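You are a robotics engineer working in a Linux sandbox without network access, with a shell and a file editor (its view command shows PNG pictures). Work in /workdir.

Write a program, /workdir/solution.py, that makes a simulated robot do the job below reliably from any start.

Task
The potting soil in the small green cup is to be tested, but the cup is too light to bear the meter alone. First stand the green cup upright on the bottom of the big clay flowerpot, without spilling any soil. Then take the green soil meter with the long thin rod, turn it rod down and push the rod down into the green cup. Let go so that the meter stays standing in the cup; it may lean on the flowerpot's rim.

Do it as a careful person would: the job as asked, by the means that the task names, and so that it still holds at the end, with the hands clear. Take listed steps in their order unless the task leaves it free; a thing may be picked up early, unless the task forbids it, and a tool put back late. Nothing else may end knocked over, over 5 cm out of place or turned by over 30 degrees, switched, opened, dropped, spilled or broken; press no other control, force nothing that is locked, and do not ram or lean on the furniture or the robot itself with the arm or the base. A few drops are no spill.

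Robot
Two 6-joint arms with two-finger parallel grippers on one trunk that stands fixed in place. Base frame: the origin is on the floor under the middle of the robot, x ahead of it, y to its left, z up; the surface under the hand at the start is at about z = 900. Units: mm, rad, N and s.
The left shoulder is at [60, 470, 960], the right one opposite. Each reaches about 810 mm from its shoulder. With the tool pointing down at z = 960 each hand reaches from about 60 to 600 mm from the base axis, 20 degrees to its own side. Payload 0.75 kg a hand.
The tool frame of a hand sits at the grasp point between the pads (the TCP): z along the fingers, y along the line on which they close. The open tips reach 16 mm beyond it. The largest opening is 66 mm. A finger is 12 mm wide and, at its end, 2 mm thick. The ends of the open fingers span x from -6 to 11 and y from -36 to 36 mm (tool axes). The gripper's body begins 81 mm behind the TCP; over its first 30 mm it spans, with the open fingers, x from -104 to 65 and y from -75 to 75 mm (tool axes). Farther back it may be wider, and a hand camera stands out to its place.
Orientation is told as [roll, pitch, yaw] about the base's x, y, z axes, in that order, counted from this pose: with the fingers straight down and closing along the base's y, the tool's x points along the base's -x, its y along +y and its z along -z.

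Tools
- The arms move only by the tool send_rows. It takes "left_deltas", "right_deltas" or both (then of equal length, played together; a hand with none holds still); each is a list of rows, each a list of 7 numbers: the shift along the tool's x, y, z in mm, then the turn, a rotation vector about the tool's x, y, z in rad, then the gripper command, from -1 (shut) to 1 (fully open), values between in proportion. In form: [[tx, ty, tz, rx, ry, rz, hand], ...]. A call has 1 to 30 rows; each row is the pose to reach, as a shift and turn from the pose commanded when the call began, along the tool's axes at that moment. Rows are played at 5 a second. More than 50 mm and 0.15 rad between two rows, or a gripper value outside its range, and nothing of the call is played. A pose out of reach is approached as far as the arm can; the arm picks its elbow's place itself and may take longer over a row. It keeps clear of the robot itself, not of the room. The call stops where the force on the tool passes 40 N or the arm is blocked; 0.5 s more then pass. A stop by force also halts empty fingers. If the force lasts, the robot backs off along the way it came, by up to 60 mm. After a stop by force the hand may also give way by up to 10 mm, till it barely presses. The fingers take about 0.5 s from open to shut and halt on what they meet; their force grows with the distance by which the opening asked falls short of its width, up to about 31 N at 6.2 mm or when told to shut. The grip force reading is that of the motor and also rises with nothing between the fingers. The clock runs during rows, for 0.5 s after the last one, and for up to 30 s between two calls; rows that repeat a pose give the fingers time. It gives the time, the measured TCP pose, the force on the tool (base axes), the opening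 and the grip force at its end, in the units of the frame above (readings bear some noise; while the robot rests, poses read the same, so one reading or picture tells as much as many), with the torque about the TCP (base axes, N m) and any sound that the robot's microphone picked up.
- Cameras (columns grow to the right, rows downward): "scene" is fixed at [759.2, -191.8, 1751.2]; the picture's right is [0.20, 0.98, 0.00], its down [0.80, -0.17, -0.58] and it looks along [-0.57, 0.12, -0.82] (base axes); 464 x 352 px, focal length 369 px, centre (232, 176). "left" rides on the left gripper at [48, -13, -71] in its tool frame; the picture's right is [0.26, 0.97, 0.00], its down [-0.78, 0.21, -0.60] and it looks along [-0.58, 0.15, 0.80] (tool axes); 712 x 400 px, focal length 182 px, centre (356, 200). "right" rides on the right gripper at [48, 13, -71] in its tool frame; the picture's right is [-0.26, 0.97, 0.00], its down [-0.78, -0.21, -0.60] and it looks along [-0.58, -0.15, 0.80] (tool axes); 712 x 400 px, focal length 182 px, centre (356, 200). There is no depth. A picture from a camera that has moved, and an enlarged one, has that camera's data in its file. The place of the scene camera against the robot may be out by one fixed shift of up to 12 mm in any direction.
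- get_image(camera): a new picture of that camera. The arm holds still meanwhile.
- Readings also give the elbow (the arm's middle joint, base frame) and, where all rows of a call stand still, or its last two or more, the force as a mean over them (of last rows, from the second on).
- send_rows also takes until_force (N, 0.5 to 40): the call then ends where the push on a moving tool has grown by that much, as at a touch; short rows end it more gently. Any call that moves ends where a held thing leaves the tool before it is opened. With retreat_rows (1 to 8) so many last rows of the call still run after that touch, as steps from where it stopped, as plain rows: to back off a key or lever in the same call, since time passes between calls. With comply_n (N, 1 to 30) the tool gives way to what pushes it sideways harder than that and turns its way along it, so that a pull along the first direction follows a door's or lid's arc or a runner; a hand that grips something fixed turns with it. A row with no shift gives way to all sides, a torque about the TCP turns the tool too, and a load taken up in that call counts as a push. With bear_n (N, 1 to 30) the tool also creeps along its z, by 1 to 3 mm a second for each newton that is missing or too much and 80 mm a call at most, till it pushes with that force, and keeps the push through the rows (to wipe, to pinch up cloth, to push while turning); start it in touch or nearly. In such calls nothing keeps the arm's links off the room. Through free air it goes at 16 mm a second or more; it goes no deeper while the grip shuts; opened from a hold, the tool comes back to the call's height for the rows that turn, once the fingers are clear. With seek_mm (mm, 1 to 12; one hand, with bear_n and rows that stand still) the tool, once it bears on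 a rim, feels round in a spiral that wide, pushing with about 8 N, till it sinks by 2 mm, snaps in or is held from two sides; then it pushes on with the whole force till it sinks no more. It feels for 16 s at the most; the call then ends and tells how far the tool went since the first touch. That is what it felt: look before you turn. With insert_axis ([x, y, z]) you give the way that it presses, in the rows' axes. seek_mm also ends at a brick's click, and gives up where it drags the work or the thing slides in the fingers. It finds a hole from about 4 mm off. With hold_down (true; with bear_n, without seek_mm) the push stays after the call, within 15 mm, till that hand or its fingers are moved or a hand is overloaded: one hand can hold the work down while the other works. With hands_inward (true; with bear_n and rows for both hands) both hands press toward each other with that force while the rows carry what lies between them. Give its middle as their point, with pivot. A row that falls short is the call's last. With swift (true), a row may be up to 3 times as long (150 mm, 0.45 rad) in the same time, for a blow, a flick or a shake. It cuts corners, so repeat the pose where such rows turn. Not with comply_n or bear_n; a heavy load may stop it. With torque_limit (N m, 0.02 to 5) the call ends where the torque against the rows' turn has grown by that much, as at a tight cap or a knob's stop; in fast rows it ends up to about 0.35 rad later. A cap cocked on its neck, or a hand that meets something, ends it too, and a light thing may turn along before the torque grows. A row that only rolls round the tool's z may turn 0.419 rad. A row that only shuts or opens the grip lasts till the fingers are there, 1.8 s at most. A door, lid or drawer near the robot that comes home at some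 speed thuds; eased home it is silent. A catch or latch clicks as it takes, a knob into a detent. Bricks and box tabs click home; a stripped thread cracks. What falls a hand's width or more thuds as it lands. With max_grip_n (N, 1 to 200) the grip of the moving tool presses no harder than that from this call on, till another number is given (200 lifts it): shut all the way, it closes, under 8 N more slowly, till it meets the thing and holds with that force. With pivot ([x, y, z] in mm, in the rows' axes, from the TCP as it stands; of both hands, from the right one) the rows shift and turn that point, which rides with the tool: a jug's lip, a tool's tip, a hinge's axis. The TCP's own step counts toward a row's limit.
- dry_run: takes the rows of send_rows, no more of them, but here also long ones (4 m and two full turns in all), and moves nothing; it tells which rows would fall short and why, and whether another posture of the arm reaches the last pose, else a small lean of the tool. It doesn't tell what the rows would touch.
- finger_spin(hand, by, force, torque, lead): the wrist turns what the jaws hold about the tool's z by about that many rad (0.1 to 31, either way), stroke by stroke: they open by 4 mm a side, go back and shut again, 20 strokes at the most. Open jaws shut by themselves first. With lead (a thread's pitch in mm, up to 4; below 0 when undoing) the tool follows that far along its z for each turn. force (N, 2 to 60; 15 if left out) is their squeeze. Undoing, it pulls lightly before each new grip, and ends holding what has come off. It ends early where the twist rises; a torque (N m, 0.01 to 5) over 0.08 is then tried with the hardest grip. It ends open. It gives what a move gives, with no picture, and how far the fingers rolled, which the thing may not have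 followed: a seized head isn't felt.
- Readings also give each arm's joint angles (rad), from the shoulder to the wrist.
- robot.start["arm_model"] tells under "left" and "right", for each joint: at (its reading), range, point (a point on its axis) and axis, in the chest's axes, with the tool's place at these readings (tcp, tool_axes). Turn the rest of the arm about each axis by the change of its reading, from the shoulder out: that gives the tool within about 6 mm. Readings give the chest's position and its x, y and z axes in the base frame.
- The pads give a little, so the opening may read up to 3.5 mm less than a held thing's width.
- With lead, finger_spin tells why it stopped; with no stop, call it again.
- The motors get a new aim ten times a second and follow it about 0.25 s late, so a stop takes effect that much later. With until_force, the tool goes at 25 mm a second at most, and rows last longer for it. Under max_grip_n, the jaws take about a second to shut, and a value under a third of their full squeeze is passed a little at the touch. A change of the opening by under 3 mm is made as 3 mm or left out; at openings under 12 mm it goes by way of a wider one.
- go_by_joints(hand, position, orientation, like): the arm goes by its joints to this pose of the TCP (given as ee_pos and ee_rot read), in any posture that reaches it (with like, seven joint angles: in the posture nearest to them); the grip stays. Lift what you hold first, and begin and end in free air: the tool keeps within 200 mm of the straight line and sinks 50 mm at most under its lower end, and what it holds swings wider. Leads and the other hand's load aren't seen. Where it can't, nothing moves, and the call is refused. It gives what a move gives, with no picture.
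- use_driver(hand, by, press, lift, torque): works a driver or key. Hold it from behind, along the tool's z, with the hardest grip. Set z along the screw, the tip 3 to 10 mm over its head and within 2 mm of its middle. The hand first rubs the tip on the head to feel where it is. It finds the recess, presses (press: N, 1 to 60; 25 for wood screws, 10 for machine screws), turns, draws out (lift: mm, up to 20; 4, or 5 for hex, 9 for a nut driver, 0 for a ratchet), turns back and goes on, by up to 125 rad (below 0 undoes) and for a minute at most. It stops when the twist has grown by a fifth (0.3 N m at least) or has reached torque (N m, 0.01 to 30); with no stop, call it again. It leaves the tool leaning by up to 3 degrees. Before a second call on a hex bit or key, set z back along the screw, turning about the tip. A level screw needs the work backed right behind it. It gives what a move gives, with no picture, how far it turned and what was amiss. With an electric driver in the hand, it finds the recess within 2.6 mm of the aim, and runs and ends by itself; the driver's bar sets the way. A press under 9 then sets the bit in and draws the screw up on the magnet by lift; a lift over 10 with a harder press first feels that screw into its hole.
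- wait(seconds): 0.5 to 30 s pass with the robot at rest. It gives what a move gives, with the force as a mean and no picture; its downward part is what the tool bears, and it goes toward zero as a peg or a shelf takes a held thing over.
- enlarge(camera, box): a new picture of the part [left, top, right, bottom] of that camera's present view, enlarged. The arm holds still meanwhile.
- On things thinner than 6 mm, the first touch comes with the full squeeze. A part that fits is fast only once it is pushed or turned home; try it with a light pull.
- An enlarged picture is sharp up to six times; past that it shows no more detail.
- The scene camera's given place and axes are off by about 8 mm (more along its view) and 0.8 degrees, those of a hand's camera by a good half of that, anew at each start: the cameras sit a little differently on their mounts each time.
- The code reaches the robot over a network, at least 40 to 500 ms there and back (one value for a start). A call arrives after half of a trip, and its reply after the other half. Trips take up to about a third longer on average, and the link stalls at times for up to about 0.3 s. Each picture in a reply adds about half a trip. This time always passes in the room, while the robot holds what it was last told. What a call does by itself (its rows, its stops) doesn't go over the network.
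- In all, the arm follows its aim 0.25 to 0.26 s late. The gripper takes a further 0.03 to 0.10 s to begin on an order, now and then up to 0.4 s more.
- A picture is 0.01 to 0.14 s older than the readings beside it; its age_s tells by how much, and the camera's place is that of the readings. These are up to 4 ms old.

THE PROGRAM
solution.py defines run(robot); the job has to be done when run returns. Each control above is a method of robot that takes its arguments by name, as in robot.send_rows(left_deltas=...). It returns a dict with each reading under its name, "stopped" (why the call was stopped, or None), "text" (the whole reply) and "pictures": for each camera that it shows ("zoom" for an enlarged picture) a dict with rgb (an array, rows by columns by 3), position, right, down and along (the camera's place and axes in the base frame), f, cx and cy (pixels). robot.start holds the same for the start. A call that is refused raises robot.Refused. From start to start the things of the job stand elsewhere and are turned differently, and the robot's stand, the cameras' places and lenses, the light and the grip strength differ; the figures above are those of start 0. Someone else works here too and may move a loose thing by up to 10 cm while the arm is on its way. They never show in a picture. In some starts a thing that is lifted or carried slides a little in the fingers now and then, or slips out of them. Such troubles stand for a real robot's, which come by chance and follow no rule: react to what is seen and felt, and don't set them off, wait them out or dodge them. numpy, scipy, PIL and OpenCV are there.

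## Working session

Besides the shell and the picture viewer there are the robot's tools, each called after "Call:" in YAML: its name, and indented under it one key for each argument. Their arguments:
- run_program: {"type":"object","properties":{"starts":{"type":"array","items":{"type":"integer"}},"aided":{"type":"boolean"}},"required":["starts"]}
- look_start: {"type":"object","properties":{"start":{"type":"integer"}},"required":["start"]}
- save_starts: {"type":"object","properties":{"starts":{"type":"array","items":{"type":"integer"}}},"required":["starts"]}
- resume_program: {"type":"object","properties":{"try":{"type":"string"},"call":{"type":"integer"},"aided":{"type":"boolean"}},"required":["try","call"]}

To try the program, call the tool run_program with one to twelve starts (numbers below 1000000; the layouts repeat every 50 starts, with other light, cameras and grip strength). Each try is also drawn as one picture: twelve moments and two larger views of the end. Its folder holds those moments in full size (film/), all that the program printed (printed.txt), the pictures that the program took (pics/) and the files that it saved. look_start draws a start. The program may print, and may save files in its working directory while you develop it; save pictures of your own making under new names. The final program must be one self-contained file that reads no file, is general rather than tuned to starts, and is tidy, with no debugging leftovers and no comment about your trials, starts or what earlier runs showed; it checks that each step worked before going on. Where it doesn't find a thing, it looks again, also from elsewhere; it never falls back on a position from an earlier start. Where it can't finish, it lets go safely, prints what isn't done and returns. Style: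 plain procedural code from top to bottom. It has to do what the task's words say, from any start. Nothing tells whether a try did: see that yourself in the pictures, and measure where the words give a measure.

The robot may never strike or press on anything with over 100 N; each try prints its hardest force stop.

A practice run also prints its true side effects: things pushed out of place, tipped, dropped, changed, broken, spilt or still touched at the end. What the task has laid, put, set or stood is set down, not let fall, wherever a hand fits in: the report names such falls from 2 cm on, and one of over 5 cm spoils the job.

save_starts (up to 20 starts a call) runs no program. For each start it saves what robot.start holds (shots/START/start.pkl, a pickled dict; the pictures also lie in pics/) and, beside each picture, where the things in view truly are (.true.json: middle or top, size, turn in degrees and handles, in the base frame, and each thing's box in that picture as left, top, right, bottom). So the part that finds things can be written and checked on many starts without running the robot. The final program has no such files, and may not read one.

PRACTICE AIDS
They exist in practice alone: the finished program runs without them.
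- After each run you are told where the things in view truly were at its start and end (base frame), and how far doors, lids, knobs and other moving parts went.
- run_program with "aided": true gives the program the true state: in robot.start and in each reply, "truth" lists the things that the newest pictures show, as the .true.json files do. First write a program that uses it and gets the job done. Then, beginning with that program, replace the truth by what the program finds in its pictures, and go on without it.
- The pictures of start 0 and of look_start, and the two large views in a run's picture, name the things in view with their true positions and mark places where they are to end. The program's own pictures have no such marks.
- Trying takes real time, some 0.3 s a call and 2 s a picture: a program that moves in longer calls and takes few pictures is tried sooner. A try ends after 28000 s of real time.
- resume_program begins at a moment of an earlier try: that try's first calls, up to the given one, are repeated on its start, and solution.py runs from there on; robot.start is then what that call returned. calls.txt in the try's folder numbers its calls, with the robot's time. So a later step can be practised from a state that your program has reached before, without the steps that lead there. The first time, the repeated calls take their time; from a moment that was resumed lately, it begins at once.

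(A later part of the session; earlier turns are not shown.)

View /workdir/dev/m.png

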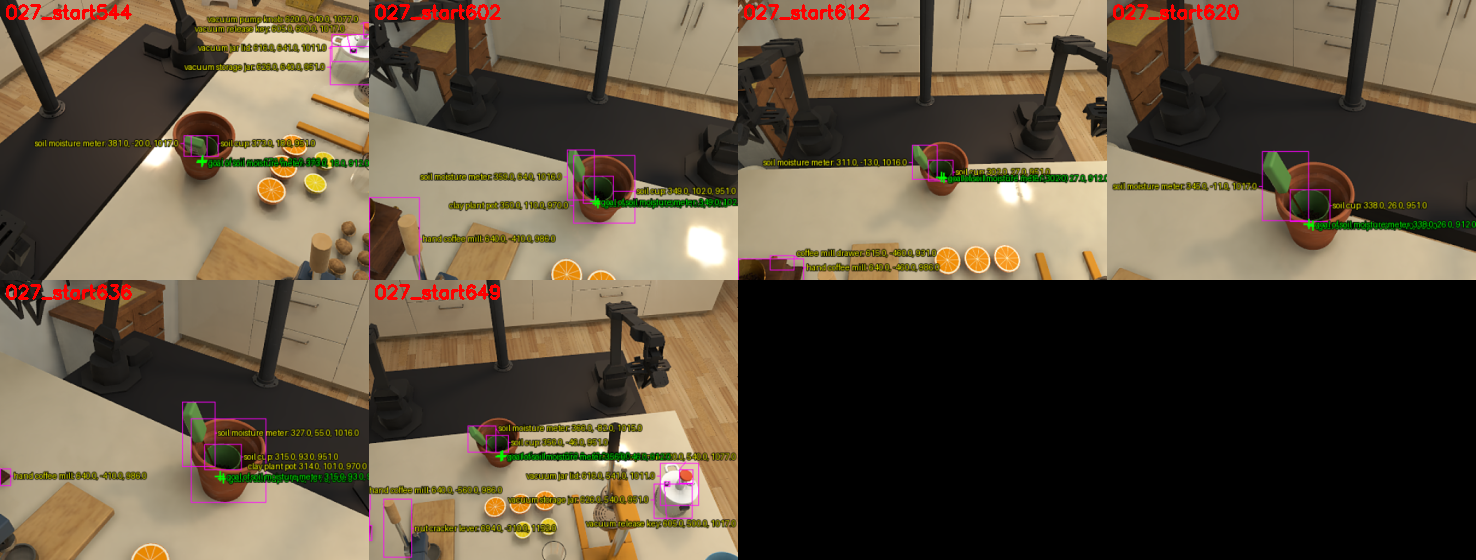

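View /workdir/dev/m40.png

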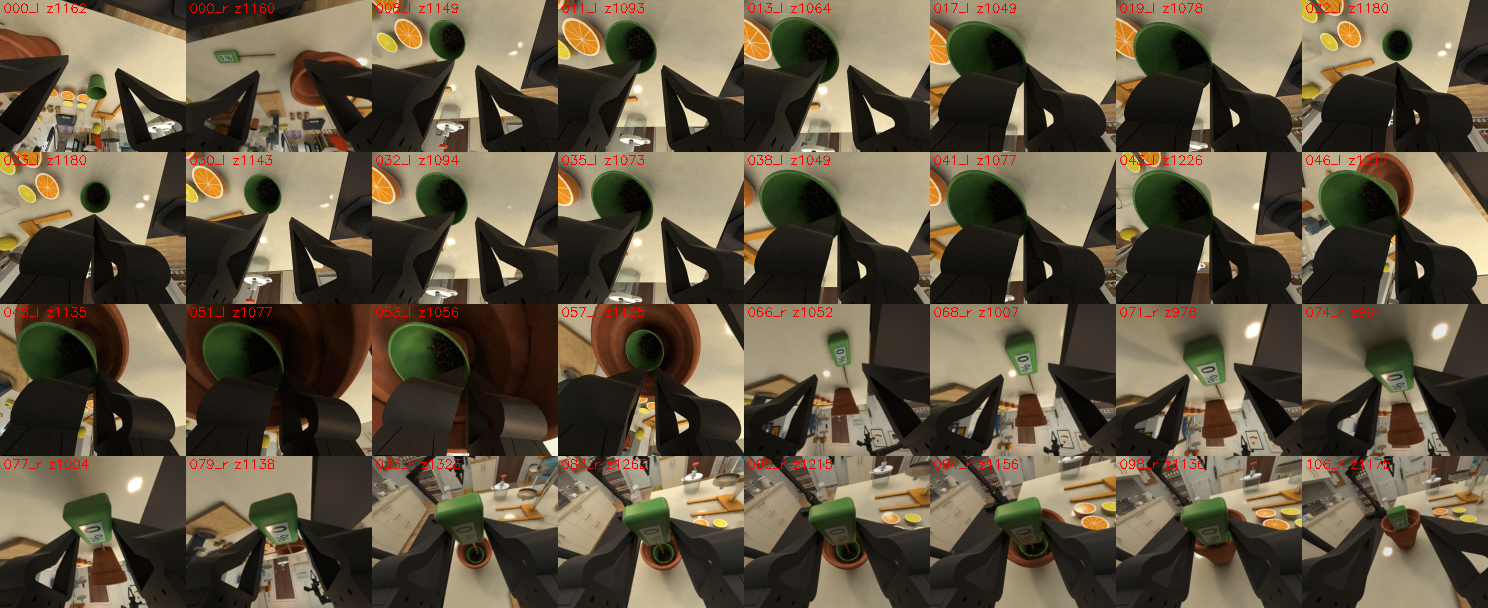

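View /workdir/dev/m48.png

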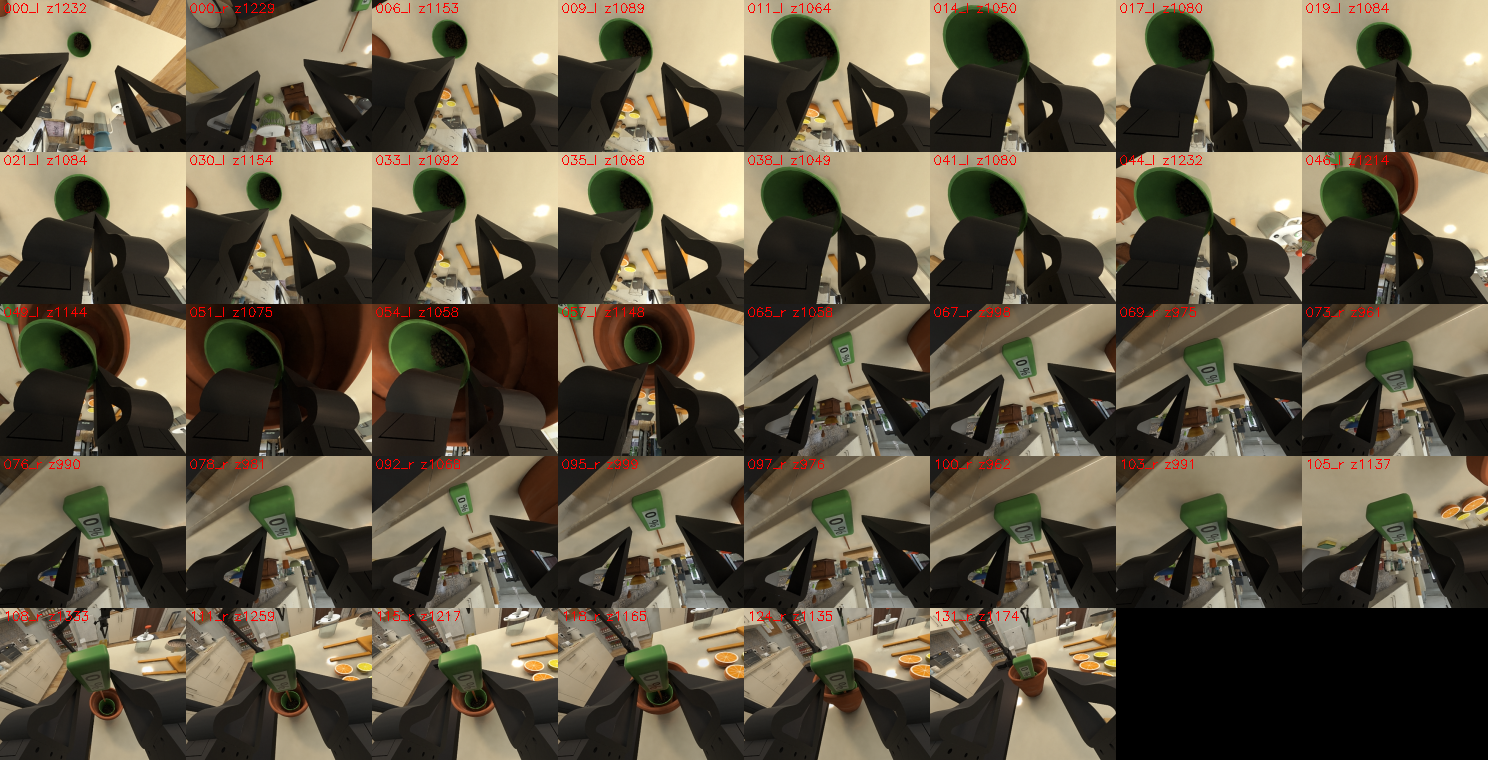

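Call:
run_program:
  starts: [703,707,711,715,719,723,727,731,735,739,743,747]

```text
start 703: the program ran to its end; ended at 112 s after 77 calls; force stops 0; side effects: none; picture: runs/028_start703/film.png
truly, at the start (base frame, mm): soil cup middle [416.0, 331.0, 943.0], turned 163.0 degrees; soil moisture meter middle [375.0, -110.0, 911.0], turned 131.0 degrees; soil cup top [416.0, 331.0, 904.0], turned 163.0 degrees; clay plant pot middle [350.0, 110.0, 970.0], turned -90.0 degrees; orange half middle [570.0, 250.0, 918.0], turned -90.0 degrees; coffee mill crank middle [640.0, -468.0, 1109.0], turned to -0.0 degrees (shut 0.0, open 360.0); orange half middle [570.0, 165.0, 918.0], turned -90.0 degrees; citrus press ram middle [700.0, 430.0, 1191.0], slid to 0.0 (shut 0.0, open 90.0); lemon half middle [660.0, 250.0, 914.0], turned -90.0 degrees; sponge middle [500.0, -700.0, 916.0]; coffee mill drawer middle [615.0, -410.0, 931.0], slid to 0.0 (shut 0.0, open 75.0); orange half middle [570.0, 80.0, 918.0], turned -90.0 degrees; hand coffee mill middle [640.0, -410.0, 986.0], turned -90.0 degrees; lever citrus press middle [690.0, 430.0, 1077.0], turned -90.0 degrees; lemon half middle [660.0, 165.0, 914.0], turned -90.0 degrees; washed lettuce heart middle [618.0, -589.0, 921.0], turned -90.0 degrees
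truly, at the end (base frame, mm): soil cup middle [349.0, 102.0, 951.0], turned 51.0 degrees; clay pot top [350.0, 110.0, 908.0], turned -90.0 degrees; soil moisture meter middle [356.0, 64.0, 1016.0], turned 99.0 degrees; soil cup top [349.0, 102.0, 912.0], turned 51.0 degrees; coffee mill crank middle [640.0, -468.0, 1109.0], turned to -0.0 degrees (shut 0.0, open 360.0); vacuum release key middle [605.0, 650.0, 1017.0], slid to -0.0 (shut 0.0, open 3.0); vacuum pump knob middle [620.0, 690.0, 1077.0], slid to -0.0 (shut 0.0, open 30.0); coffee mill drawer middle [615.0, -410.0, 931.0], slid to 0.0 (shut 0.0, open 75.0); citrus press ram middle [700.0, 430.0, 1191.0], slid to 0.0 (shut 0.0, open 90.0); hand coffee mill middle [640.0, -410.0, 986.0], turned -90.0 degrees; clay plant pot middle [350.0, 110.0, 970.0], turned -90.0 degrees; vacuum jar lid middle [616.0, 691.0, 1011.0], turned to 0.0 degrees (shut 0.0, open 100.0); washed lettuce heart middle [618.0, -589.0, 921.0], turned -90.0 degrees; orange half middle [570.0, 250.0, 918.0], turned -90.0 degrees; vacuum storage jar middle [626.0, 690.0, 951.0], turned -90.0 degrees
truly, parts that move: coffee mill crank turns from 0 (shut) to 360 (open) degrees: -0 at the start, -0 to -0 on the way, -0 at the end; citrus press ram slides from 0 (shut) to 90 (open) mm: 0 at the start, 0 to 0 on the way, 0 at the end; coffee mill drawer slides from 0 (shut) to 75 (open) mm: 0 at the start, 0 to 0 on the way, 0 at the end; vacuum release key slides from 0 (shut) to 3 (open) mm: -0 at the start, -0 to -0 on the way, -0 at the end; nut cracker ram slides from 0 (shut) to 47 (open) mm: 0.1 at the start, 0.1 to 0.1 on the way, 0.1 at the end; vacuum pump knob slides from 0 (shut) to 30 (open) mm: -0 at the start, -0 to -0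 on the way, -0 at the end; vacuum jar lid turns from 0 (shut) to 100 (open) degrees: 0 at the start, 0 to 0 on the way, 0 at the end; nut cracker lever turns from 0 (shut) to 90 (open) degrees: 0.1 at the start, 0.1 to 0.1 on the way, 0.1 at the end
Done: the cup stands in the flowerpot, and the meter stands in the cup

start 707: the program ran to its end; ended at 161 s after 101 calls; force stops 0; side effects: none; picture: runs/028_start707/film.png
truly, at the start (base frame, mm): soil cup middle [289.0, 226.0, 943.0], turned -162.0 degrees; soil moisture meter middle [450.0, -287.0, 911.0], turned -84.0 degrees; soil cup top [289.0, 226.0, 904.0], turned -162.0 degrees; clay plant pot middle [412.0, -18.0, 970.0], turned -177.0 degrees; orange half middle [570.0, 150.0, 918.0], turned -90.0 degrees; orange half middle [570.0, -20.0, 918.0], turned -90.0 degrees; orange half middle [570.0, 65.0, 918.0], turned -90.0 degrees; lemon half middle [660.0, 150.0, 914.0], turned -90.0 degrees; citrus press ram middle [700.0, 330.0, 1191.0], slid to 0.0 (shut 0.0, open 90.0); lemon half middle [660.0, 65.0, 914.0], turned -90.0 degrees
truly, at the end (base frame, mm): soil cup middle [419.0, -13.0, 951.0], turned -160.0 degrees; clay pot top [412.0, -18.0, 908.0], turned -177.0 degrees; soil moisture meter middle [429.0, -43.0, 1004.0], turned 103.0 degrees; soil cup top [419.0, -13.0, 912.0], turned -160.0 degrees; coffee mill crank middle [640.0, -568.0, 1109.0], turned to -0.0 degrees (shut 0.0, open 360.0); coffee mill drawer middle [615.0, -510.0, 931.0], slid to 0.0 (shut 0.0, open 75.0); hand coffee mill middle [640.0, -510.0, 986.0], turned -90.0 degrees; citrus press ram middle [700.0, 330.0, 1191.0], slid to 0.0 (shut 0.0, open 90.0)
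truly, parts that move: citrus press ram slides from 0 (shut) to 90 (open) mm: 0 at the start, 0 to 0 on the way, 0 at the end; vacuum jar lid turns from 0 (shut) to 100 (open) degrees: 0 at the start, 0 to 0 on the way, 0 at the end; coffee mill crank turns from 0 (shut) to 360 (open) degrees: -0 at the start, -0 to -0 on the way, -0 at the end; coffee mill drawer slides from 0 (shut) to 75 (open) mm: 0 at the start, 0 to 0 on the way, 0 at the end; nut cracker lever turns from 0 (shut) to 90 (open) degrees: 0.1 at the start, 0.1 to 0.1 on the way, 0.1 at the end; citrus press lever turns from 0 (shut) to 95 (open) degrees: 0 at the start, 0 to 0 on the way, 0 at the end; vacuum release key slides from 0 (shut) to 3 (open) mm: -0 at the start, -0 to -0 on the way, -0 at the end; nut cracker ram slides from 0 (shut) to 47 (open) mm: 0.1 at the start, 0.1 to 0.1 on the way, 0.1 at the end
Done: the cup stands in the flowerpot, and the meter stands in the cup

start 711: the program ran to its end; ended at 111 s after 70 calls; force stops 0; side effects: none; picture: runs/028_start711/film.png
truly, at the start (base frame, mm): soil cup middle [332.0, 236.0, 943.0], turned -138.0 degrees; clay pot top [344.0, -23.0, 908.0], turned -90.0 degrees; soil moisture meter middle [399.0, -333.0, 911.0], turned -66.0 degrees; soil cup top [332.0, 236.0, 904.0], turned -138.0 degrees; clay plant pot middle [344.0, -23.0, 970.0], turned -90.0 degrees; orange half middle [570.0, 100.0, 918.0], turned -90.0 degrees; orange half middle [570.0, -70.0, 918.0], turned -90.0 degrees; orange half middle [570.0, 15.0, 918.0], turned -90.0 degrees; lemon half middle [660.0, 100.0, 914.0], turned -90.0 degrees; lemon half middle [660.0, 15.0, 914.0], turned -90.0 degrees
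truly, at the end (base frame, mm): soil cup middle [349.0, -31.0, 951.0], turned -114.0 degrees; clay pot top [344.0, -24.0, 908.0], turned -90.0 degrees; soil moisture meter middle [359.0, -70.0, 1016.0], turned 97.0 degrees; soil cup top [349.0, -31.0, 912.0], turned -114.0 degrees; coffee mill crank middle [640.0, -618.0, 1109.0], turned to -0.0 degrees (shut 0.0, open 360.0); coffee mill drawer middle [615.0, -560.0, 931.0], slid to 0.0 (shut 0.0, open 75.0); hand coffee mill middle [640.0, -560.0, 986.0], turned -90.0 degrees; nut cracker lever middle [694.0, -310.0, 1152.0], turned to 0.1 degrees (shut 0.0, open 90.0)
truly, parts that move: coffee mill drawer slides from 0 (shut) to 75 (open) mm: 0 at the start, 0 to 0 on the way, 0 at the end; nut cracker lever turns from 0 (shut) to 90 (open) degrees: 0.1 at the start, 0.1 to 0.1 on the way, 0.1 at the end; vacuum jar lid turns from 0 (shut) to 100 (open) degrees: 0 at the start, 0 to 0 on the way, 0 at the end; vacuum release key slides from 0 (shut) to 3 (open) mm: -0 at the start, -0 to -0 on the way, -0 at the end; vacuum pump knob slides from 0 (shut) to 30 (open) mm: -0 at the start, -0 to -0 on the way, -0 at the end; nut cracker ram slides from 0 (shut) to 47 (open) mm: 0.1 at the start, 0.1 to 0.1 on the way, 0.1 at the end; coffee mill crank turns from 0 (shut) to 360 (open) degrees: -0 at the start, -0 to -0 on the way, -0 at the end; citrus press ram slides from 0 (shut) to 90 (open) mm: 0 at the start, 0 to 0 on the way, 0 at the end
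Done: the cup stands in the flowerpot, and the meter stands in the cup

start 715: the program ran to its end; ended at 146 s after 100 calls; force stops 0; side effects: none; picture: runs/028_start715/film.png
truly, at the start (base frame, mm): soil cup middle [317.0, 216.0, 943.0], turned 107.0 degrees; clay pot top [460.0, -30.0, 908.0], turned -25.0 degrees; soil moisture meter middle [412.0, -271.0, 911.0], turned -105.0 degrees; soil cup top [317.0, 216.0, 904.0], turned 107.0 degrees; clay plant pot middle [460.0, -30.0, 970.0], turned -25.0 degrees; orange half middle [620.0, -20.0, 918.0], turned -90.0 degrees; orange half middle [620.0, 150.0, 918.0], turned -90.0 degrees; orange half middle [620.0, 65.0, 918.0], turned -90.0 degrees
truly, at the end (base frame, mm): soil cup middle [466.0, -24.0, 951.0], turned 98.0 degrees; clay pot top [460.0, -30.0, 908.0], turned -25.0 degrees; soil moisture meter middle [465.0, -58.0, 1005.0], turned 92.0 degrees; soil cup top [466.0, -24.0, 912.0], turned 98.0 degrees; coffee mill crank middle [690.0, -568.0, 1109.0], turned to -0.0 degrees (shut 0.0, open 360.0); coffee mill drawer middle [665.0, -510.0, 931.0], slid to 0.0 (shut 0.0, open 75.0); hand coffee mill middle [690.0, -510.0, 986.0], turned -90.0 degrees
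truly, parts that move: vacuum jar lid turns from 0 (shut) to 100 (open) degrees: 0 at the start, 0 to 0 on the way, 0 at the end; coffee mill drawer slides from 0 (shut) to 75 (open) mm: 0 at the start, 0 to 0 on the way, 0 at the end; baking unit top drawer slides from 0 (shut) to 405 (open) mm: 0 at the start, 0 to 0 on the way, 0 at the end; vacuum release key slides from 0 (shut) to 3 (open) mm: -0 at the start, -0 to -0 on the way, -0 at the end; coffee mill crank turns from 0 (shut) to 360 (open) degrees: -0 at the start, -0 to -0 on the way, -0 at the end; vacuum pump knob slides from 0 (shut) to 30 (open) mm: -0 at the start, -0 to -0 on the way, -0 at the end
Done: the cup stands in the flowerpot, and the meter stands in the cup

start 719: the program ran to its end; ended at 97 s after 69 calls; force stops 0; side effects: none; picture: runs/028_start719/film.png
truly, at the start (base frame, mm): soil cup middle [318.0, 343.0, 943.0], turned -127.0 degrees; soil moisture meter middle [341.0, -92.0, 911.0], turned -114.0 degrees; soil cup top [318.0, 343.0, 904.0], turned -127.0 degrees; clay plant pot middle [336.0, 161.0, 970.0], turned -42.0 degrees; coffee mill crank middle [640.0, -468.0, 1109.0], turned to -0.0 degrees (shut 0.0, open 360.0); sponge middle [500.0, -700.0, 916.0]; orange half middle [570.0, 250.0, 918.0], turned -90.0 degrees; coffee mill drawer middle [615.0, -410.0, 931.0], slid to 0.0 (shut 0.0, open 75.0); hand coffee mill middle [640.0, -410.0, 986.0], turned -90.0 degrees; washed lettuce heart middle [618.0, -589.0, 921.0], turned -90.0 degrees; vacuum release key middle [605.0, 650.0, 1017.0], slid to -0.0 (shut 0.0, open 3.0); orange half middle [570.0, 165.0, 918.0], turned -90.0 degrees; washed lettuce heart middle [615.0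, -694.0, 917.0], turned -87.0 degrees
truly, at the end (base frame, mm): soil cup middle [337.0, 154.0, 951.0], turned -72.0 degrees; clay pot top [336.0, 161.0, 908.0], turned -42.0 degrees; soil moisture meter middle [340.0, 116.0, 1015.0], turned 104.0 degrees; soil cup top [337.0, 154.0, 912.0], turned -72.0 degrees; coffee mill crank middle [640.0, -468.0, 1109.0], turned to -0.0 degrees (shut 0.0, open 360.0); clay plant pot middle [336.0, 161.0, 970.0], turned -42.0 degrees; sponge middle [500.0, -700.0, 916.0]; coffee mill drawer middle [615.0, -410.0, 931.0], slid to 0.0 (shut 0.0, open 75.0); hand coffee mill middle [640.0, -410.0, 986.0], turned -90.0 degrees; washed lettuce heart middle [618.0, -589.0, 921.0], turned -90.0 degrees; vacuum jar lid middle [616.0, 691.0, 1011.0], turned to 0.0 degrees (shut 0.0, open 100.0); orange half middle [570.0, 250.0, 918.0], turned -90.0 degrees; washed lettuce heart middle [615.0, -694.0, 917.0], turned -87.0 degrees; vacuum storage jar middle [626.0, 690.0, 951.0], turned -90.0 degrees
truly, parts that move: coffee mill crank turns from 0 (shut) to 360 (open) degrees: -0 at the start, -0 to -0 on the way, -0 at the end; coffee mill drawer slides from 0 (shut) to 75 (open) mm: 0 at the start, 0 to 0 on the way, 0 at the end; vacuum release key slides from 0 (shut) to 3 (open) mm: -0 at the start, -0 to -0 on the way, -0 at the end; citrus press ram slides from 0 (shut) to 90 (open) mm: 0 at the start, 0 to 0 on the way, 0 at the end; vacuum jar lid turns from 0 (shut) to 100 (open) degrees: 0 at the start, 0 to 0 on the way, 0 at the end; nut cracker ram slides from 0 (shut) to 47 (open) mm: 0.1 at the start, 0.1 to 0.1 on the way, 0.1 at the end; nut cracker lever turns from 0 (shut) to 90 (open) degrees: 0.1 at the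 start, 0.1 to 0.1 on the way, 0.1 at the end; vacuum pump knob slides from 0 (shut) to 30 (open) mm: -0 at the start, -0 to -0 on the way, -0 at the end
Done: the cup stands in the flowerpot, and the meter stands in the cup

start 723: the program ran to its end; ended at 251 s after 206 calls; force stops 0; side effects: none; picture: runs/028_start723/film.png
truly, at the start (base frame, mm): soil cup middle [336.0, 355.0, 943.0], turned 159.0 degrees; soil moisture meter middle [426.0, -117.0, 911.0], turned -144.0 degrees; soil cup top [336.0, 355.0, 904.0], turned 159.0 degrees; clay plant pot middle [398.0, 127.0, 970.0], turned -179.0 degrees; orange half middle [620.0, 250.0, 918.0], turned -90.0 degrees; coffee mill crank middle [690.0, -468.0, 1109.0], turned to -0.0 degrees (shut 0.0, open 360.0); orange half middle [620.0, 165.0, 918.0], turned -90.0 degrees; sponge middle [550.0, -700.0, 916.0]; coffee mill drawer middle [665.0, -410.0, 931.0], slid to 0.0 (shut 0.0, open 75.0); hand coffee mill middle [690.0, -410.0, 986.0], turned -90.0 degrees
truly, at the end (base frame, mm): soil cup middle [397.0, 121.0, 951.0], turned -174.0 degrees; soil moisture meter middle [392.0, 88.0, 1029.0], turned -99.0 degrees; coffee mill crank middle [690.0, -468.0, 1109.0], turned to -0.0 degrees (shut 0.0, open 360.0); clay plant pot middle [398.0, 127.0, 970.0], turned -179.0 degrees; sponge middle [550.0, -700.0, 916.0]; coffee mill drawer middle [665.0, -410.0, 931.0], slid to 0.0 (shut 0.0, open 75.0); hand coffee mill middle [690.0, -410.0, 986.0], turned -90.0 degrees; washed lettuce heart middle [668.0, -589.0, 921.0], turned -90.0 degrees; orange half middle [620.0, 250.0, 918.0], turned -90.0 degrees
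truly, parts that move: coffee mill crank turns from 0 (shut) to 360 (open) degrees: -0 at the start, -0 to -0 on the way, -0 at the end; coffee mill drawer slides from 0 (shut) to 75 (open) mm: 0 at the start, 0 to 0 on the way, 0 at the end; baking unit top drawer slides from 0 (shut) to 405 (open) mm: 0 at the start, 0 to 0 on the way, 0 at the end; vacuum jar lid turns from 0 (shut) to 100 (open) degrees: 0 at the start, 0 to 0 on the way, 0 at the end; vacuum release key slides from 0 (shut) to 3 (open) mm: -0 at the start, -0 to -0 on the way, -0 at the end; vacuum pump knob slides from 0 (shut) to 30 (open) mm: -0 at the start, -0 to -0 on the way, -0 at the end; nut cracker ram slides from 0 (shut) to 47 (open) mm: 0.1 at the start, 0.1 to 0.1 on the way, 0.1 at the end; nut cracker lever turns from 0 (shut) to 90 (open) degrees: 0.1 at the start, 0.1 to 0.1 on the way, 0.1 at the end
Not done: the cup is in the flowerpot, but the meter wasn't seen to stand in it

start 727: the program ran to its end; ended at 110 s after 71 calls; force stops 0; side effects: none; picture: runs/028_start727/film.png
truly, at the start (base frame, mm): soil cup middle [398.0, 199.0, 943.0], turned 135.0 degrees; soil moisture meter middle [444.0, -204.0, 911.0], turned 142.0 degrees; clay plant pot middle [352.0, 16.0, 970.0], turned 85.0 degrees; orange half middle [620.0, -20.0, 918.0], turned -90.0 degrees; orange half middle [620.0, 150.0, 918.0], turned -90.0 degrees; orange half middle [620.0, 65.0, 918.0], turned -90.0 degrees
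truly, at the end (base frame, mm): soil cup middle [355.0, 8.0, 951.0], turned 111.0 degrees; clay pot top [352.0, 16.0, 908.0], turned 85.0 degrees; soil moisture meter middle [360.0, -31.0, 1016.0], turned 102.0 degrees; soil cup top [355.0, 8.0, 912.0], turned 111.0 degrees; coffee mill crank middle [690.0, -568.0, 1109.0], turned to -0.0 degrees (shut 0.0, open 360.0); coffee mill drawer middle [665.0, -510.0, 931.0], slid to 0.0 (shut 0.0, open 75.0); hand coffee mill middle [690.0, -510.0, 986.0], turned -90.0 degrees; vacuum storage jar middle [676.0, 590.0, 951.0], turned -90.0 degrees
truly, parts that move: baking unit top drawer slides from 0 (shut) to 405 (open) mm: 0 at the start, 0 to 0 on the way, 0 at the end; vacuum release key slides from 0 (shut) to 3 (open) mm: -0 at the start, -0 to -0 on the way, -0 at the end; citrus press ram slides from 0 (shut) to 90 (open) mm: 0 at the start, 0 to 0 on the way, 0 at the end; citrus press lever turns from 0 (shut) to 95 (open) degrees: 0 at the start, 0 to 0 on the way, 0 at the end; coffee mill drawer slides from 0 (shut) to 75 (open) mm: 0 at the start, 0 to 0 on the way, 0 at the end; nut cracker ram slides from 0 (shut) to 47 (open) mm: 0.1 at the start, 0.1 to 0.1 on the way, 0.1 at the end; nut cracker lever turns from 0 (shut) to 90 (open) degrees: 0.1 at the start, 0.1 to 0.1 on the way, 0.1 at the end; vacuum pump knob slides from 0 (shut) to 30 (open) mm: -0 at the start, -0 to -0 on the way, -0 at the end
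Done: the cup stands in the flowerpot, and the meter stands in the cup

start 731: the program ran to its end; ended at 132 s after 92 calls; force stops 0; side effects: none; picture: runs/028_start731/film.png
truly, at the start (base frame, mm): soil cup middle [280.0, 305.0, 943.0], turned 176.0 degrees; clay pot top [347.0, -10.0, 908.0], turned -52.0 degrees; soil moisture meter middle [332.0, -241.0, 911.0], turned -134.0 degrees; soil cup top [280.0, 305.0, 904.0], turned 176.0 degrees; clay plant pot middle [347.0, -10.0, 970.0], turned -52.0 degrees; orange half middle [570.0, 30.0, 918.0], turned -90.0 degrees; orange half middle [570.0, 200.0, 918.0], turned -90.0 degrees; orange half middle [570.0, 115.0, 918.0], turned -90.0 degrees; lemon half middle [660.0, 200.0, 914.0], turned -90.0 degrees; nut cracker ram middle [700.0, -180.0, 1035.0], slid to 0.1 (shut 0.0, open 47.0); lemon half middle [660.0, 115.0, 914.0], turned -90.0 degrees; lever nut cracker middle [650.0, -180.0, 985.0], turned -90.0 degrees; nut cracker lever middle [694.0, -210.0, 1152.0], turned to 0.1 degrees (shut 0.0, open 90.0); citrus press ram middle [700.0, 380.0, 1191.0], slid to 0.0 (shut 0.0, open 90.0)
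truly, at the end (base frame, mm): soil cup middle [352.0, -16.0, 951.0], turned 0.0 degrees; clay pot top [347.0, -10.0, 908.0], turned -52.0 degrees; soil moisture meter middle [362.0, -52.0, 1015.0], turned 95.0 degrees; soil cup top [352.0, -16.0, 912.0], turned 0.0 degrees; coffee mill crank middle [640.0, -518.0, 1109.0], turned to -0.0 degrees (shut 0.0, open 360.0); coffee mill drawer middle [615.0, -460.0, 931.0], slid to 0.0 (shut 0.0, open 75.0); hand coffee mill middle [640.0, -460.0, 986.0], turned -90.0 degrees; washed lettuce heart middle [618.0, -639.0, 921.0], turned -90.0 degrees
truly, parts that move: nut cracker ram slides from 0 (shut) to 47 (open) mm: 0.1 at the start, 0.1 to 0.1 on the way, 0.1 at the end; nut cracker lever turns from 0 (shut) to 90 (open) degrees: 0.1 at the start, 0.1 to 0.1 on the way, 0.1 at the end; citrus press ram slides from 0 (shut) to 90 (open) mm: 0 at the start, 0 to 0 on the way, 0 at the end; coffee mill drawer slides from 0 (shut) to 75 (open) mm: 0 at the start, 0 to 0 on the way, 0 at the end; coffee mill crank turns from 0 (shut) to 360 (open) degrees: -0 at the start, -0 to -0 on the way, -0 at the end; vacuum pump knob slides from 0 (shut) to 30 (open) mm: -0 at the start, -0 to -0 on the way, -0 at the end; vacuum jar lid turns from 0 (shut) to 100 (open) degrees: 0 at the start, 0 to 0 on the way, 0 at the end; vacuum release key slides from 0 (shut) to 3 (open) mm: -0 at the start, -0 to -0 on the way, -0 at the end
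Done: the cup stands in the flowerpot, and the meter stands in the cup

start 735: the program ran to its end; ended at 123 s after 94 calls; force stops 0; side effects: none; picture: runs/028_start735/film.png
truly, at the start (base frame, mm): soil cup middle [428.0, 345.0, 943.0], turned 30.0 degrees; soil moisture meter middle [496.0, -92.0, 911.0], turned 81.0 degrees; soil cup top [428.0, 345.0, 904.0], turned 30.0 degrees; clay plant pot middle [400.0, 110.0, 970.0], turned -90.0 degrees; orange half middle [620.0, 250.0, 918.0], turned -90.0 degrees; orange half middle [620.0, 80.0, 918.0], turned -90.0 degrees; orange half middle [620.0, 165.0, 918.0], turned -90.0 degrees
truly, at the end (base frame, mm): soil cup middle [400.0, 102.0, 951.0], turned -54.0 degrees; clay pot top [400.0, 110.0, 908.0], turned -90.0 degrees; soil moisture meter middle [402.0, 73.0, 1010.0], turned 94.0 degrees; soil cup top [400.0, 102.0, 912.0], turned -54.0 degrees; coffee mill crank middle [690.0, -468.0, 1109.0], turned to -0.0 degrees (shut 0.0, open 360.0); sponge middle [550.0, -700.0, 916.0]; clay plant pot middle [400.0, 110.0, 970.0], turned -90.0 degrees; vacuum release key middle [655.0, 650.0, 1017.0], slid to -0.0 (shut 0.0, open 3.0); coffee mill drawer middle [665.0, -410.0, 931.0], slid to 0.0 (shut 0.0, open 75.0); hand coffee mill middle [690.0, -410.0, 986.0], turned -90.0 degrees; washed lettuce heart middle [668.0, -589.0, 921.0], turned -90.0 degrees; vacuum jar lid middle [666.0, 691.0, 1011.0], turned to 0.0 degrees (shut 0.0, open 100.0); citrus press ram middle [750.0, 430.0, 1191.0], slid to 0.0 (shut 0.0, open 90.0)
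truly, parts that move: coffee mill drawer slides from 0 (shut) to 75 (open) mm: 0 at the start, 0 to 0 on the way, 0 at the end; citrus press ram slides from 0 (shut) to 90 (open) mm: 0 at the start, 0 to 0 on the way, 0 at the end; baking unit top drawer slides from 0 (shut) to 405 (open) mm: 0 at the start, 0 to 0 on the way, 0 at the end; vacuum jar lid turns from 0 (shut) to 100 (open) degrees: 0 at the start, 0 to 0 on the way, 0 at the end; coffee mill crank turns from 0 (shut) to 360 (open) degrees: -0 at the start, -0 to -0 on the way, -0 at the end; nut cracker ram slides from 0 (shut) to 47 (open) mm: 0.1 at the start, 0.1 to 0.1 on the way, 0.1 at the end; nut cracker lever turns from 0 (shut) to 90 (open) degrees: 0.1 at the start, 0.1 to 0.1 on the way, 0.1 at the end; vacuum release key slides from 0 (shut) to 3 (open) mm: -0 at the start, -0 to -0 on the way, -0 at the end
Done: the cup stands in the flowerpot, and the meter stands in the cup

start 739: the program ran to its end; ended at 101 s after 70 calls; force stops 0; side effects: none; picture: runs/028_start739/film.png
truly, at the start (base frame, mm): soil cup middle [321.0, 214.0, 943.0], turned -69.0 degrees; soil moisture meter middle [346.0, -201.0, 911.0], turned -80.0 degrees; soil cup top [321.0, 214.0, 904.0], turned -69.0 degrees; clay plant pot middle [424.0, 16.0, 970.0], turned -84.0 degrees; orange half middle [570.0, 200.0, 918.0], turned -90.0 degrees; orange half middle [570.0, 115.0, 918.0], turned -90.0 degrees; orange half middle [570.0, 30.0, 918.0], turned -90.0 degrees; lemon half middle [660.0, 200.0, 914.0], turned -90.0 degrees; lemon half middle [660.0, 115.0, 914.0], turned -90.0 degrees; nut cracker ram middle [700.0, -180.0, 1035.0], slid to 0.1 (shut 0.0, open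 47.0); lever nut cracker middle [650.0, -180.0, 985.0], turned -90.0 degrees; nut cracker lever middle [694.0, -210.0, 1152.0], turned to 0.1 degrees (shut 0.0, open 90.0)
truly, at the end (base frame, mm): soil cup middle [430.0, 10.0, 951.0], turned -39.0 degrees; clay pot top [424.0, 16.0, 908.0], turned -84.0 degrees; soil moisture meter middle [434.0, -26.0, 1015.0], turned 99.0 degrees; soil cup top [430.0, 10.0, 912.0], turned -39.0 degrees; coffee mill crank middle [640.0, -518.0, 1109.0], turned to -0.0 degrees (shut 0.0, open 360.0); coffee mill drawer middle [615.0, -460.0, 931.0], slid to 0.0 (shut 0.0, open 75.0); hand coffee mill middle [640.0, -460.0, 986.0], turned -90.0 degrees; sponge middle [500.0, -750.0, 916.0]; washed lettuce heart middle [618.0, -639.0, 921.0], turned -90.0 degrees
truly, parts that move: nut cracker ram slides from 0 (shut) to 47 (open) mm: 0.1 at the start, 0.1 to 0.1 on the way, 0.1 at the end; nut cracker lever turns from 0 (shut) to 90 (open) degrees: 0.1 at the start, 0.1 to 0.1 on the way, 0.1 at the end; coffee mill drawer slides from 0 (shut) to 75 (open) mm: 0 at the start, 0 to 0 on the way, 0 at the end; citrus press ram slides from 0 (shut) to 90 (open) mm: 0 at the start, 0 to 0 on the way, 0 at the end; vacuum pump knob slides from 0 (shut) to 30 (open) mm: -0 at the start, -0 to -0 on the way, -0 at the end; vacuum jar lid turns from 0 (shut) to 100 (open) degrees: 0 at the start, 0 to 0 on the way, 0 at the end; coffee mill crank turns from 0 (shut) to 360 (open) degrees: -0 at the start, -0 to -0 on the way, -0 at the end
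Done: the cup stands in the flowerpot, and the meter stands in the cup

start 743: the program ran to its end; ended at 106 s after 71 calls; force stops 0; side effects: none; picture: runs/028_start743/film.png
truly, at the start (base frame, mm): soil cup middle [378.0, 268.0, 943.0], turned 13.0 degrees; clay pot top [377.0, 23.0, 908.0], turned -180.0 degrees; soil moisture meter middle [300.0, -190.0, 911.0], turned 153.0 degrees; soil cup top [378.0, 268.0, 904.0], turned 13.0 degrees; clay plant pot middle [377.0, 23.0, 970.0], turned -180.0 degrees; orange half middle [570.0, -20.0, 918.0], turned -90.0 degrees; orange half middle [570.0, 65.0, 918.0], turned -90.0 degrees; orange half middle [570.0, 150.0, 918.0], turned -90.0 degrees; citrus press ram middle [700.0, 330.0, 1191.0], slid to 0.0 (shut 0.0, open 90.0); lemon half middle [660.0, 65.0, 914.0], turned -90.0 degrees; lemon half middle [660.0, 150.0, 914.0], turned -90.0 degrees; lever citrus press middle [690.0, 330.0, 1077.0], turned -90.0 degrees
truly, at the end (base frame, mm): soil cup middle [382.0, 16.0, 951.0], turned 25.0 degrees; clay pot top [377.0, 23.0, 908.0], turned -180.0 degrees; soil moisture meter middle [387.0, -23.0, 1016.0], turned 101.0 degrees; soil cup top [382.0, 16.0, 912.0], turned 25.0 degrees; coffee mill crank middle [640.0, -568.0, 1109.0], turned to -0.0 degrees (shut 0.0, open 360.0); vacuum jar lid middle [616.0, 591.0, 1011.0], turned to 0.0 degrees (shut 0.0, open 100.0); coffee mill drawer middle [615.0, -510.0, 931.0], slid to 0.0 (shut 0.0, open 75.0); hand coffee mill middle [640.0, -510.0, 986.0], turned -90.0 degrees; vacuum storage jar middle [626.0, 590.0, 951.0], turned -90.0 degrees; washed lettuce heart middle [618.0, -689.0, 921.0], turned -90.0 degrees
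truly, parts that move: citrus press ram slides from 0 (shut) to 90 (open) mm: 0 at the start, 0 to 0 on the way, 0 at the end; coffee mill drawer slides from 0 (shut) to 75 (open) mm: 0 at the start, 0 to 0 on the way, 0 at the end; nut cracker lever turns from 0 (shut) to 90 (open) degrees: 0.1 at the start, 0.1 to 0.1 on the way, 0.1 at the end; vacuum jar lid turns from 0 (shut) to 100 (open) degrees: 0 at the start, 0 to 0 on the way, 0 at the end; vacuum pump knob slides from 0 (shut) to 30 (open) mm: -0 at the start, -0 to -0 on the way, -0 at the end; nut cracker ram slides from 0 (shut) to 47 (open) mm: 0.1 at the start, 0.1 to 0.1 on the way, 0.1 at the end; vacuum release key slides from 0 (shut) to 3 (open) mm: -0 at the start, -0 to -0 on the way, -0 at the end; coffee mill crank turns from 0 (shut) to 360 (open) degrees: -0 at the start, -0 to -0 on the way, -0 at the end
Done: the cup stands in the flowerpot, and the meter stands in the cup

start 747: the program ran to its end; ended at 95 s after 72 calls; force stops 0; side effects: none; picture: runs/028_start747/film.png
truly, at the start (base frame, mm): soil cup middle [358.0, 299.0, 943.0], turned -67.0 degrees; clay pot top [400.0, 10.0, 908.0], turned -90.0 degrees; soil moisture meter middle [385.0, -224.0, 911.0], turned 82.0 degrees; soil cup top [358.0, 299.0, 904.0], turned -67.0 degrees; clay plant pot middle [400.0, 10.0, 970.0], turned -90.0 degrees; orange half middle [620.0, -20.0, 918.0], turned -90.0 degrees; orange half middle [620.0, 150.0, 918.0], turned -90.0 degrees; orange half middle [620.0, 65.0, 918.0], turned -90.0 degrees
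truly, at the end (base frame, mm): soil cup middle [405.0, 3.0, 951.0], turned -25.0 degrees; clay pot top [400.0, 10.0, 908.0], turned -90.0 degrees; soil moisture meter middle [415.0, -33.0, 1017.0], turned 97.0 degrees; soil cup top [405.0, 3.0, 912.0], turned -25.0 degrees; vacuum jar lid middle [666.0, 591.0, 1011.0], turned to 0.0 degrees (shut 0.0, open 100.0); coffee mill crank middle [690.0, -568.0, 1109.0], turned to -0.0 degrees (shut 0.0, open 360.0); coffee mill drawer middle [665.0, -510.0, 931.0], slid to 0.0 (shut 0.0, open 75.0)
truly, parts that move: coffee mill drawer slides from 0 (shut) to 75 (open) mm: 0 at the start, 0 to 0 on the way, 0 at the end; baking unit top drawer slides from 0 (shut) to 405 (open) mm: 0 at the start, 0 to 0 on the way, 0 at the end; vacuum pump knob slides from 0 (shut) to 30 (open) mm: -0 at the start, -0 to -0 on the way, -0 at the end; vacuum jar lid turns from 0 (shut) to 100 (open) degrees: 0 at the start, 0 to 0 on the way, 0 at the end; citrus press ram slides from 0 (shut) to 90 (open) mm: 0 at the start, 0 to 0 on the way, 0 at the end; nut cracker ram slides from 0 (shut) to 47 (open) mm: 0.1 at the start, 0.1 to 0.1 on the way, 0.1 at the end; nut cracker lever turns from 0 (shut) to 90 (open) degrees: 0.1 at the start, 0.1 to 0.1 on the way, 0.1 at the end; vacuum release key slides from 0 (shut) to 3 (open) mm: -0 at the start, -0 to -0 on the way, -0 at the end
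Done: the cup stands in the flowerpot, and the meter stands in the cup
```

```bash
cd /workdir && ls && ls tries 2>/dev/null | tail -20; md5sum solution.py; wc -l solution.py src/*
```

```text
build.sh
dev
pics
runs
shots
solution.py
src
start0
3dd3222eaaa438284c0a59fc57abf45e  solution.py
  1255 solution.py
   154 src/a_head.py
   376 src/b_see.py
   120 src/c_move.py
   237 src/d_plan.py
   368 src/e_steps.py
  2510 total
```

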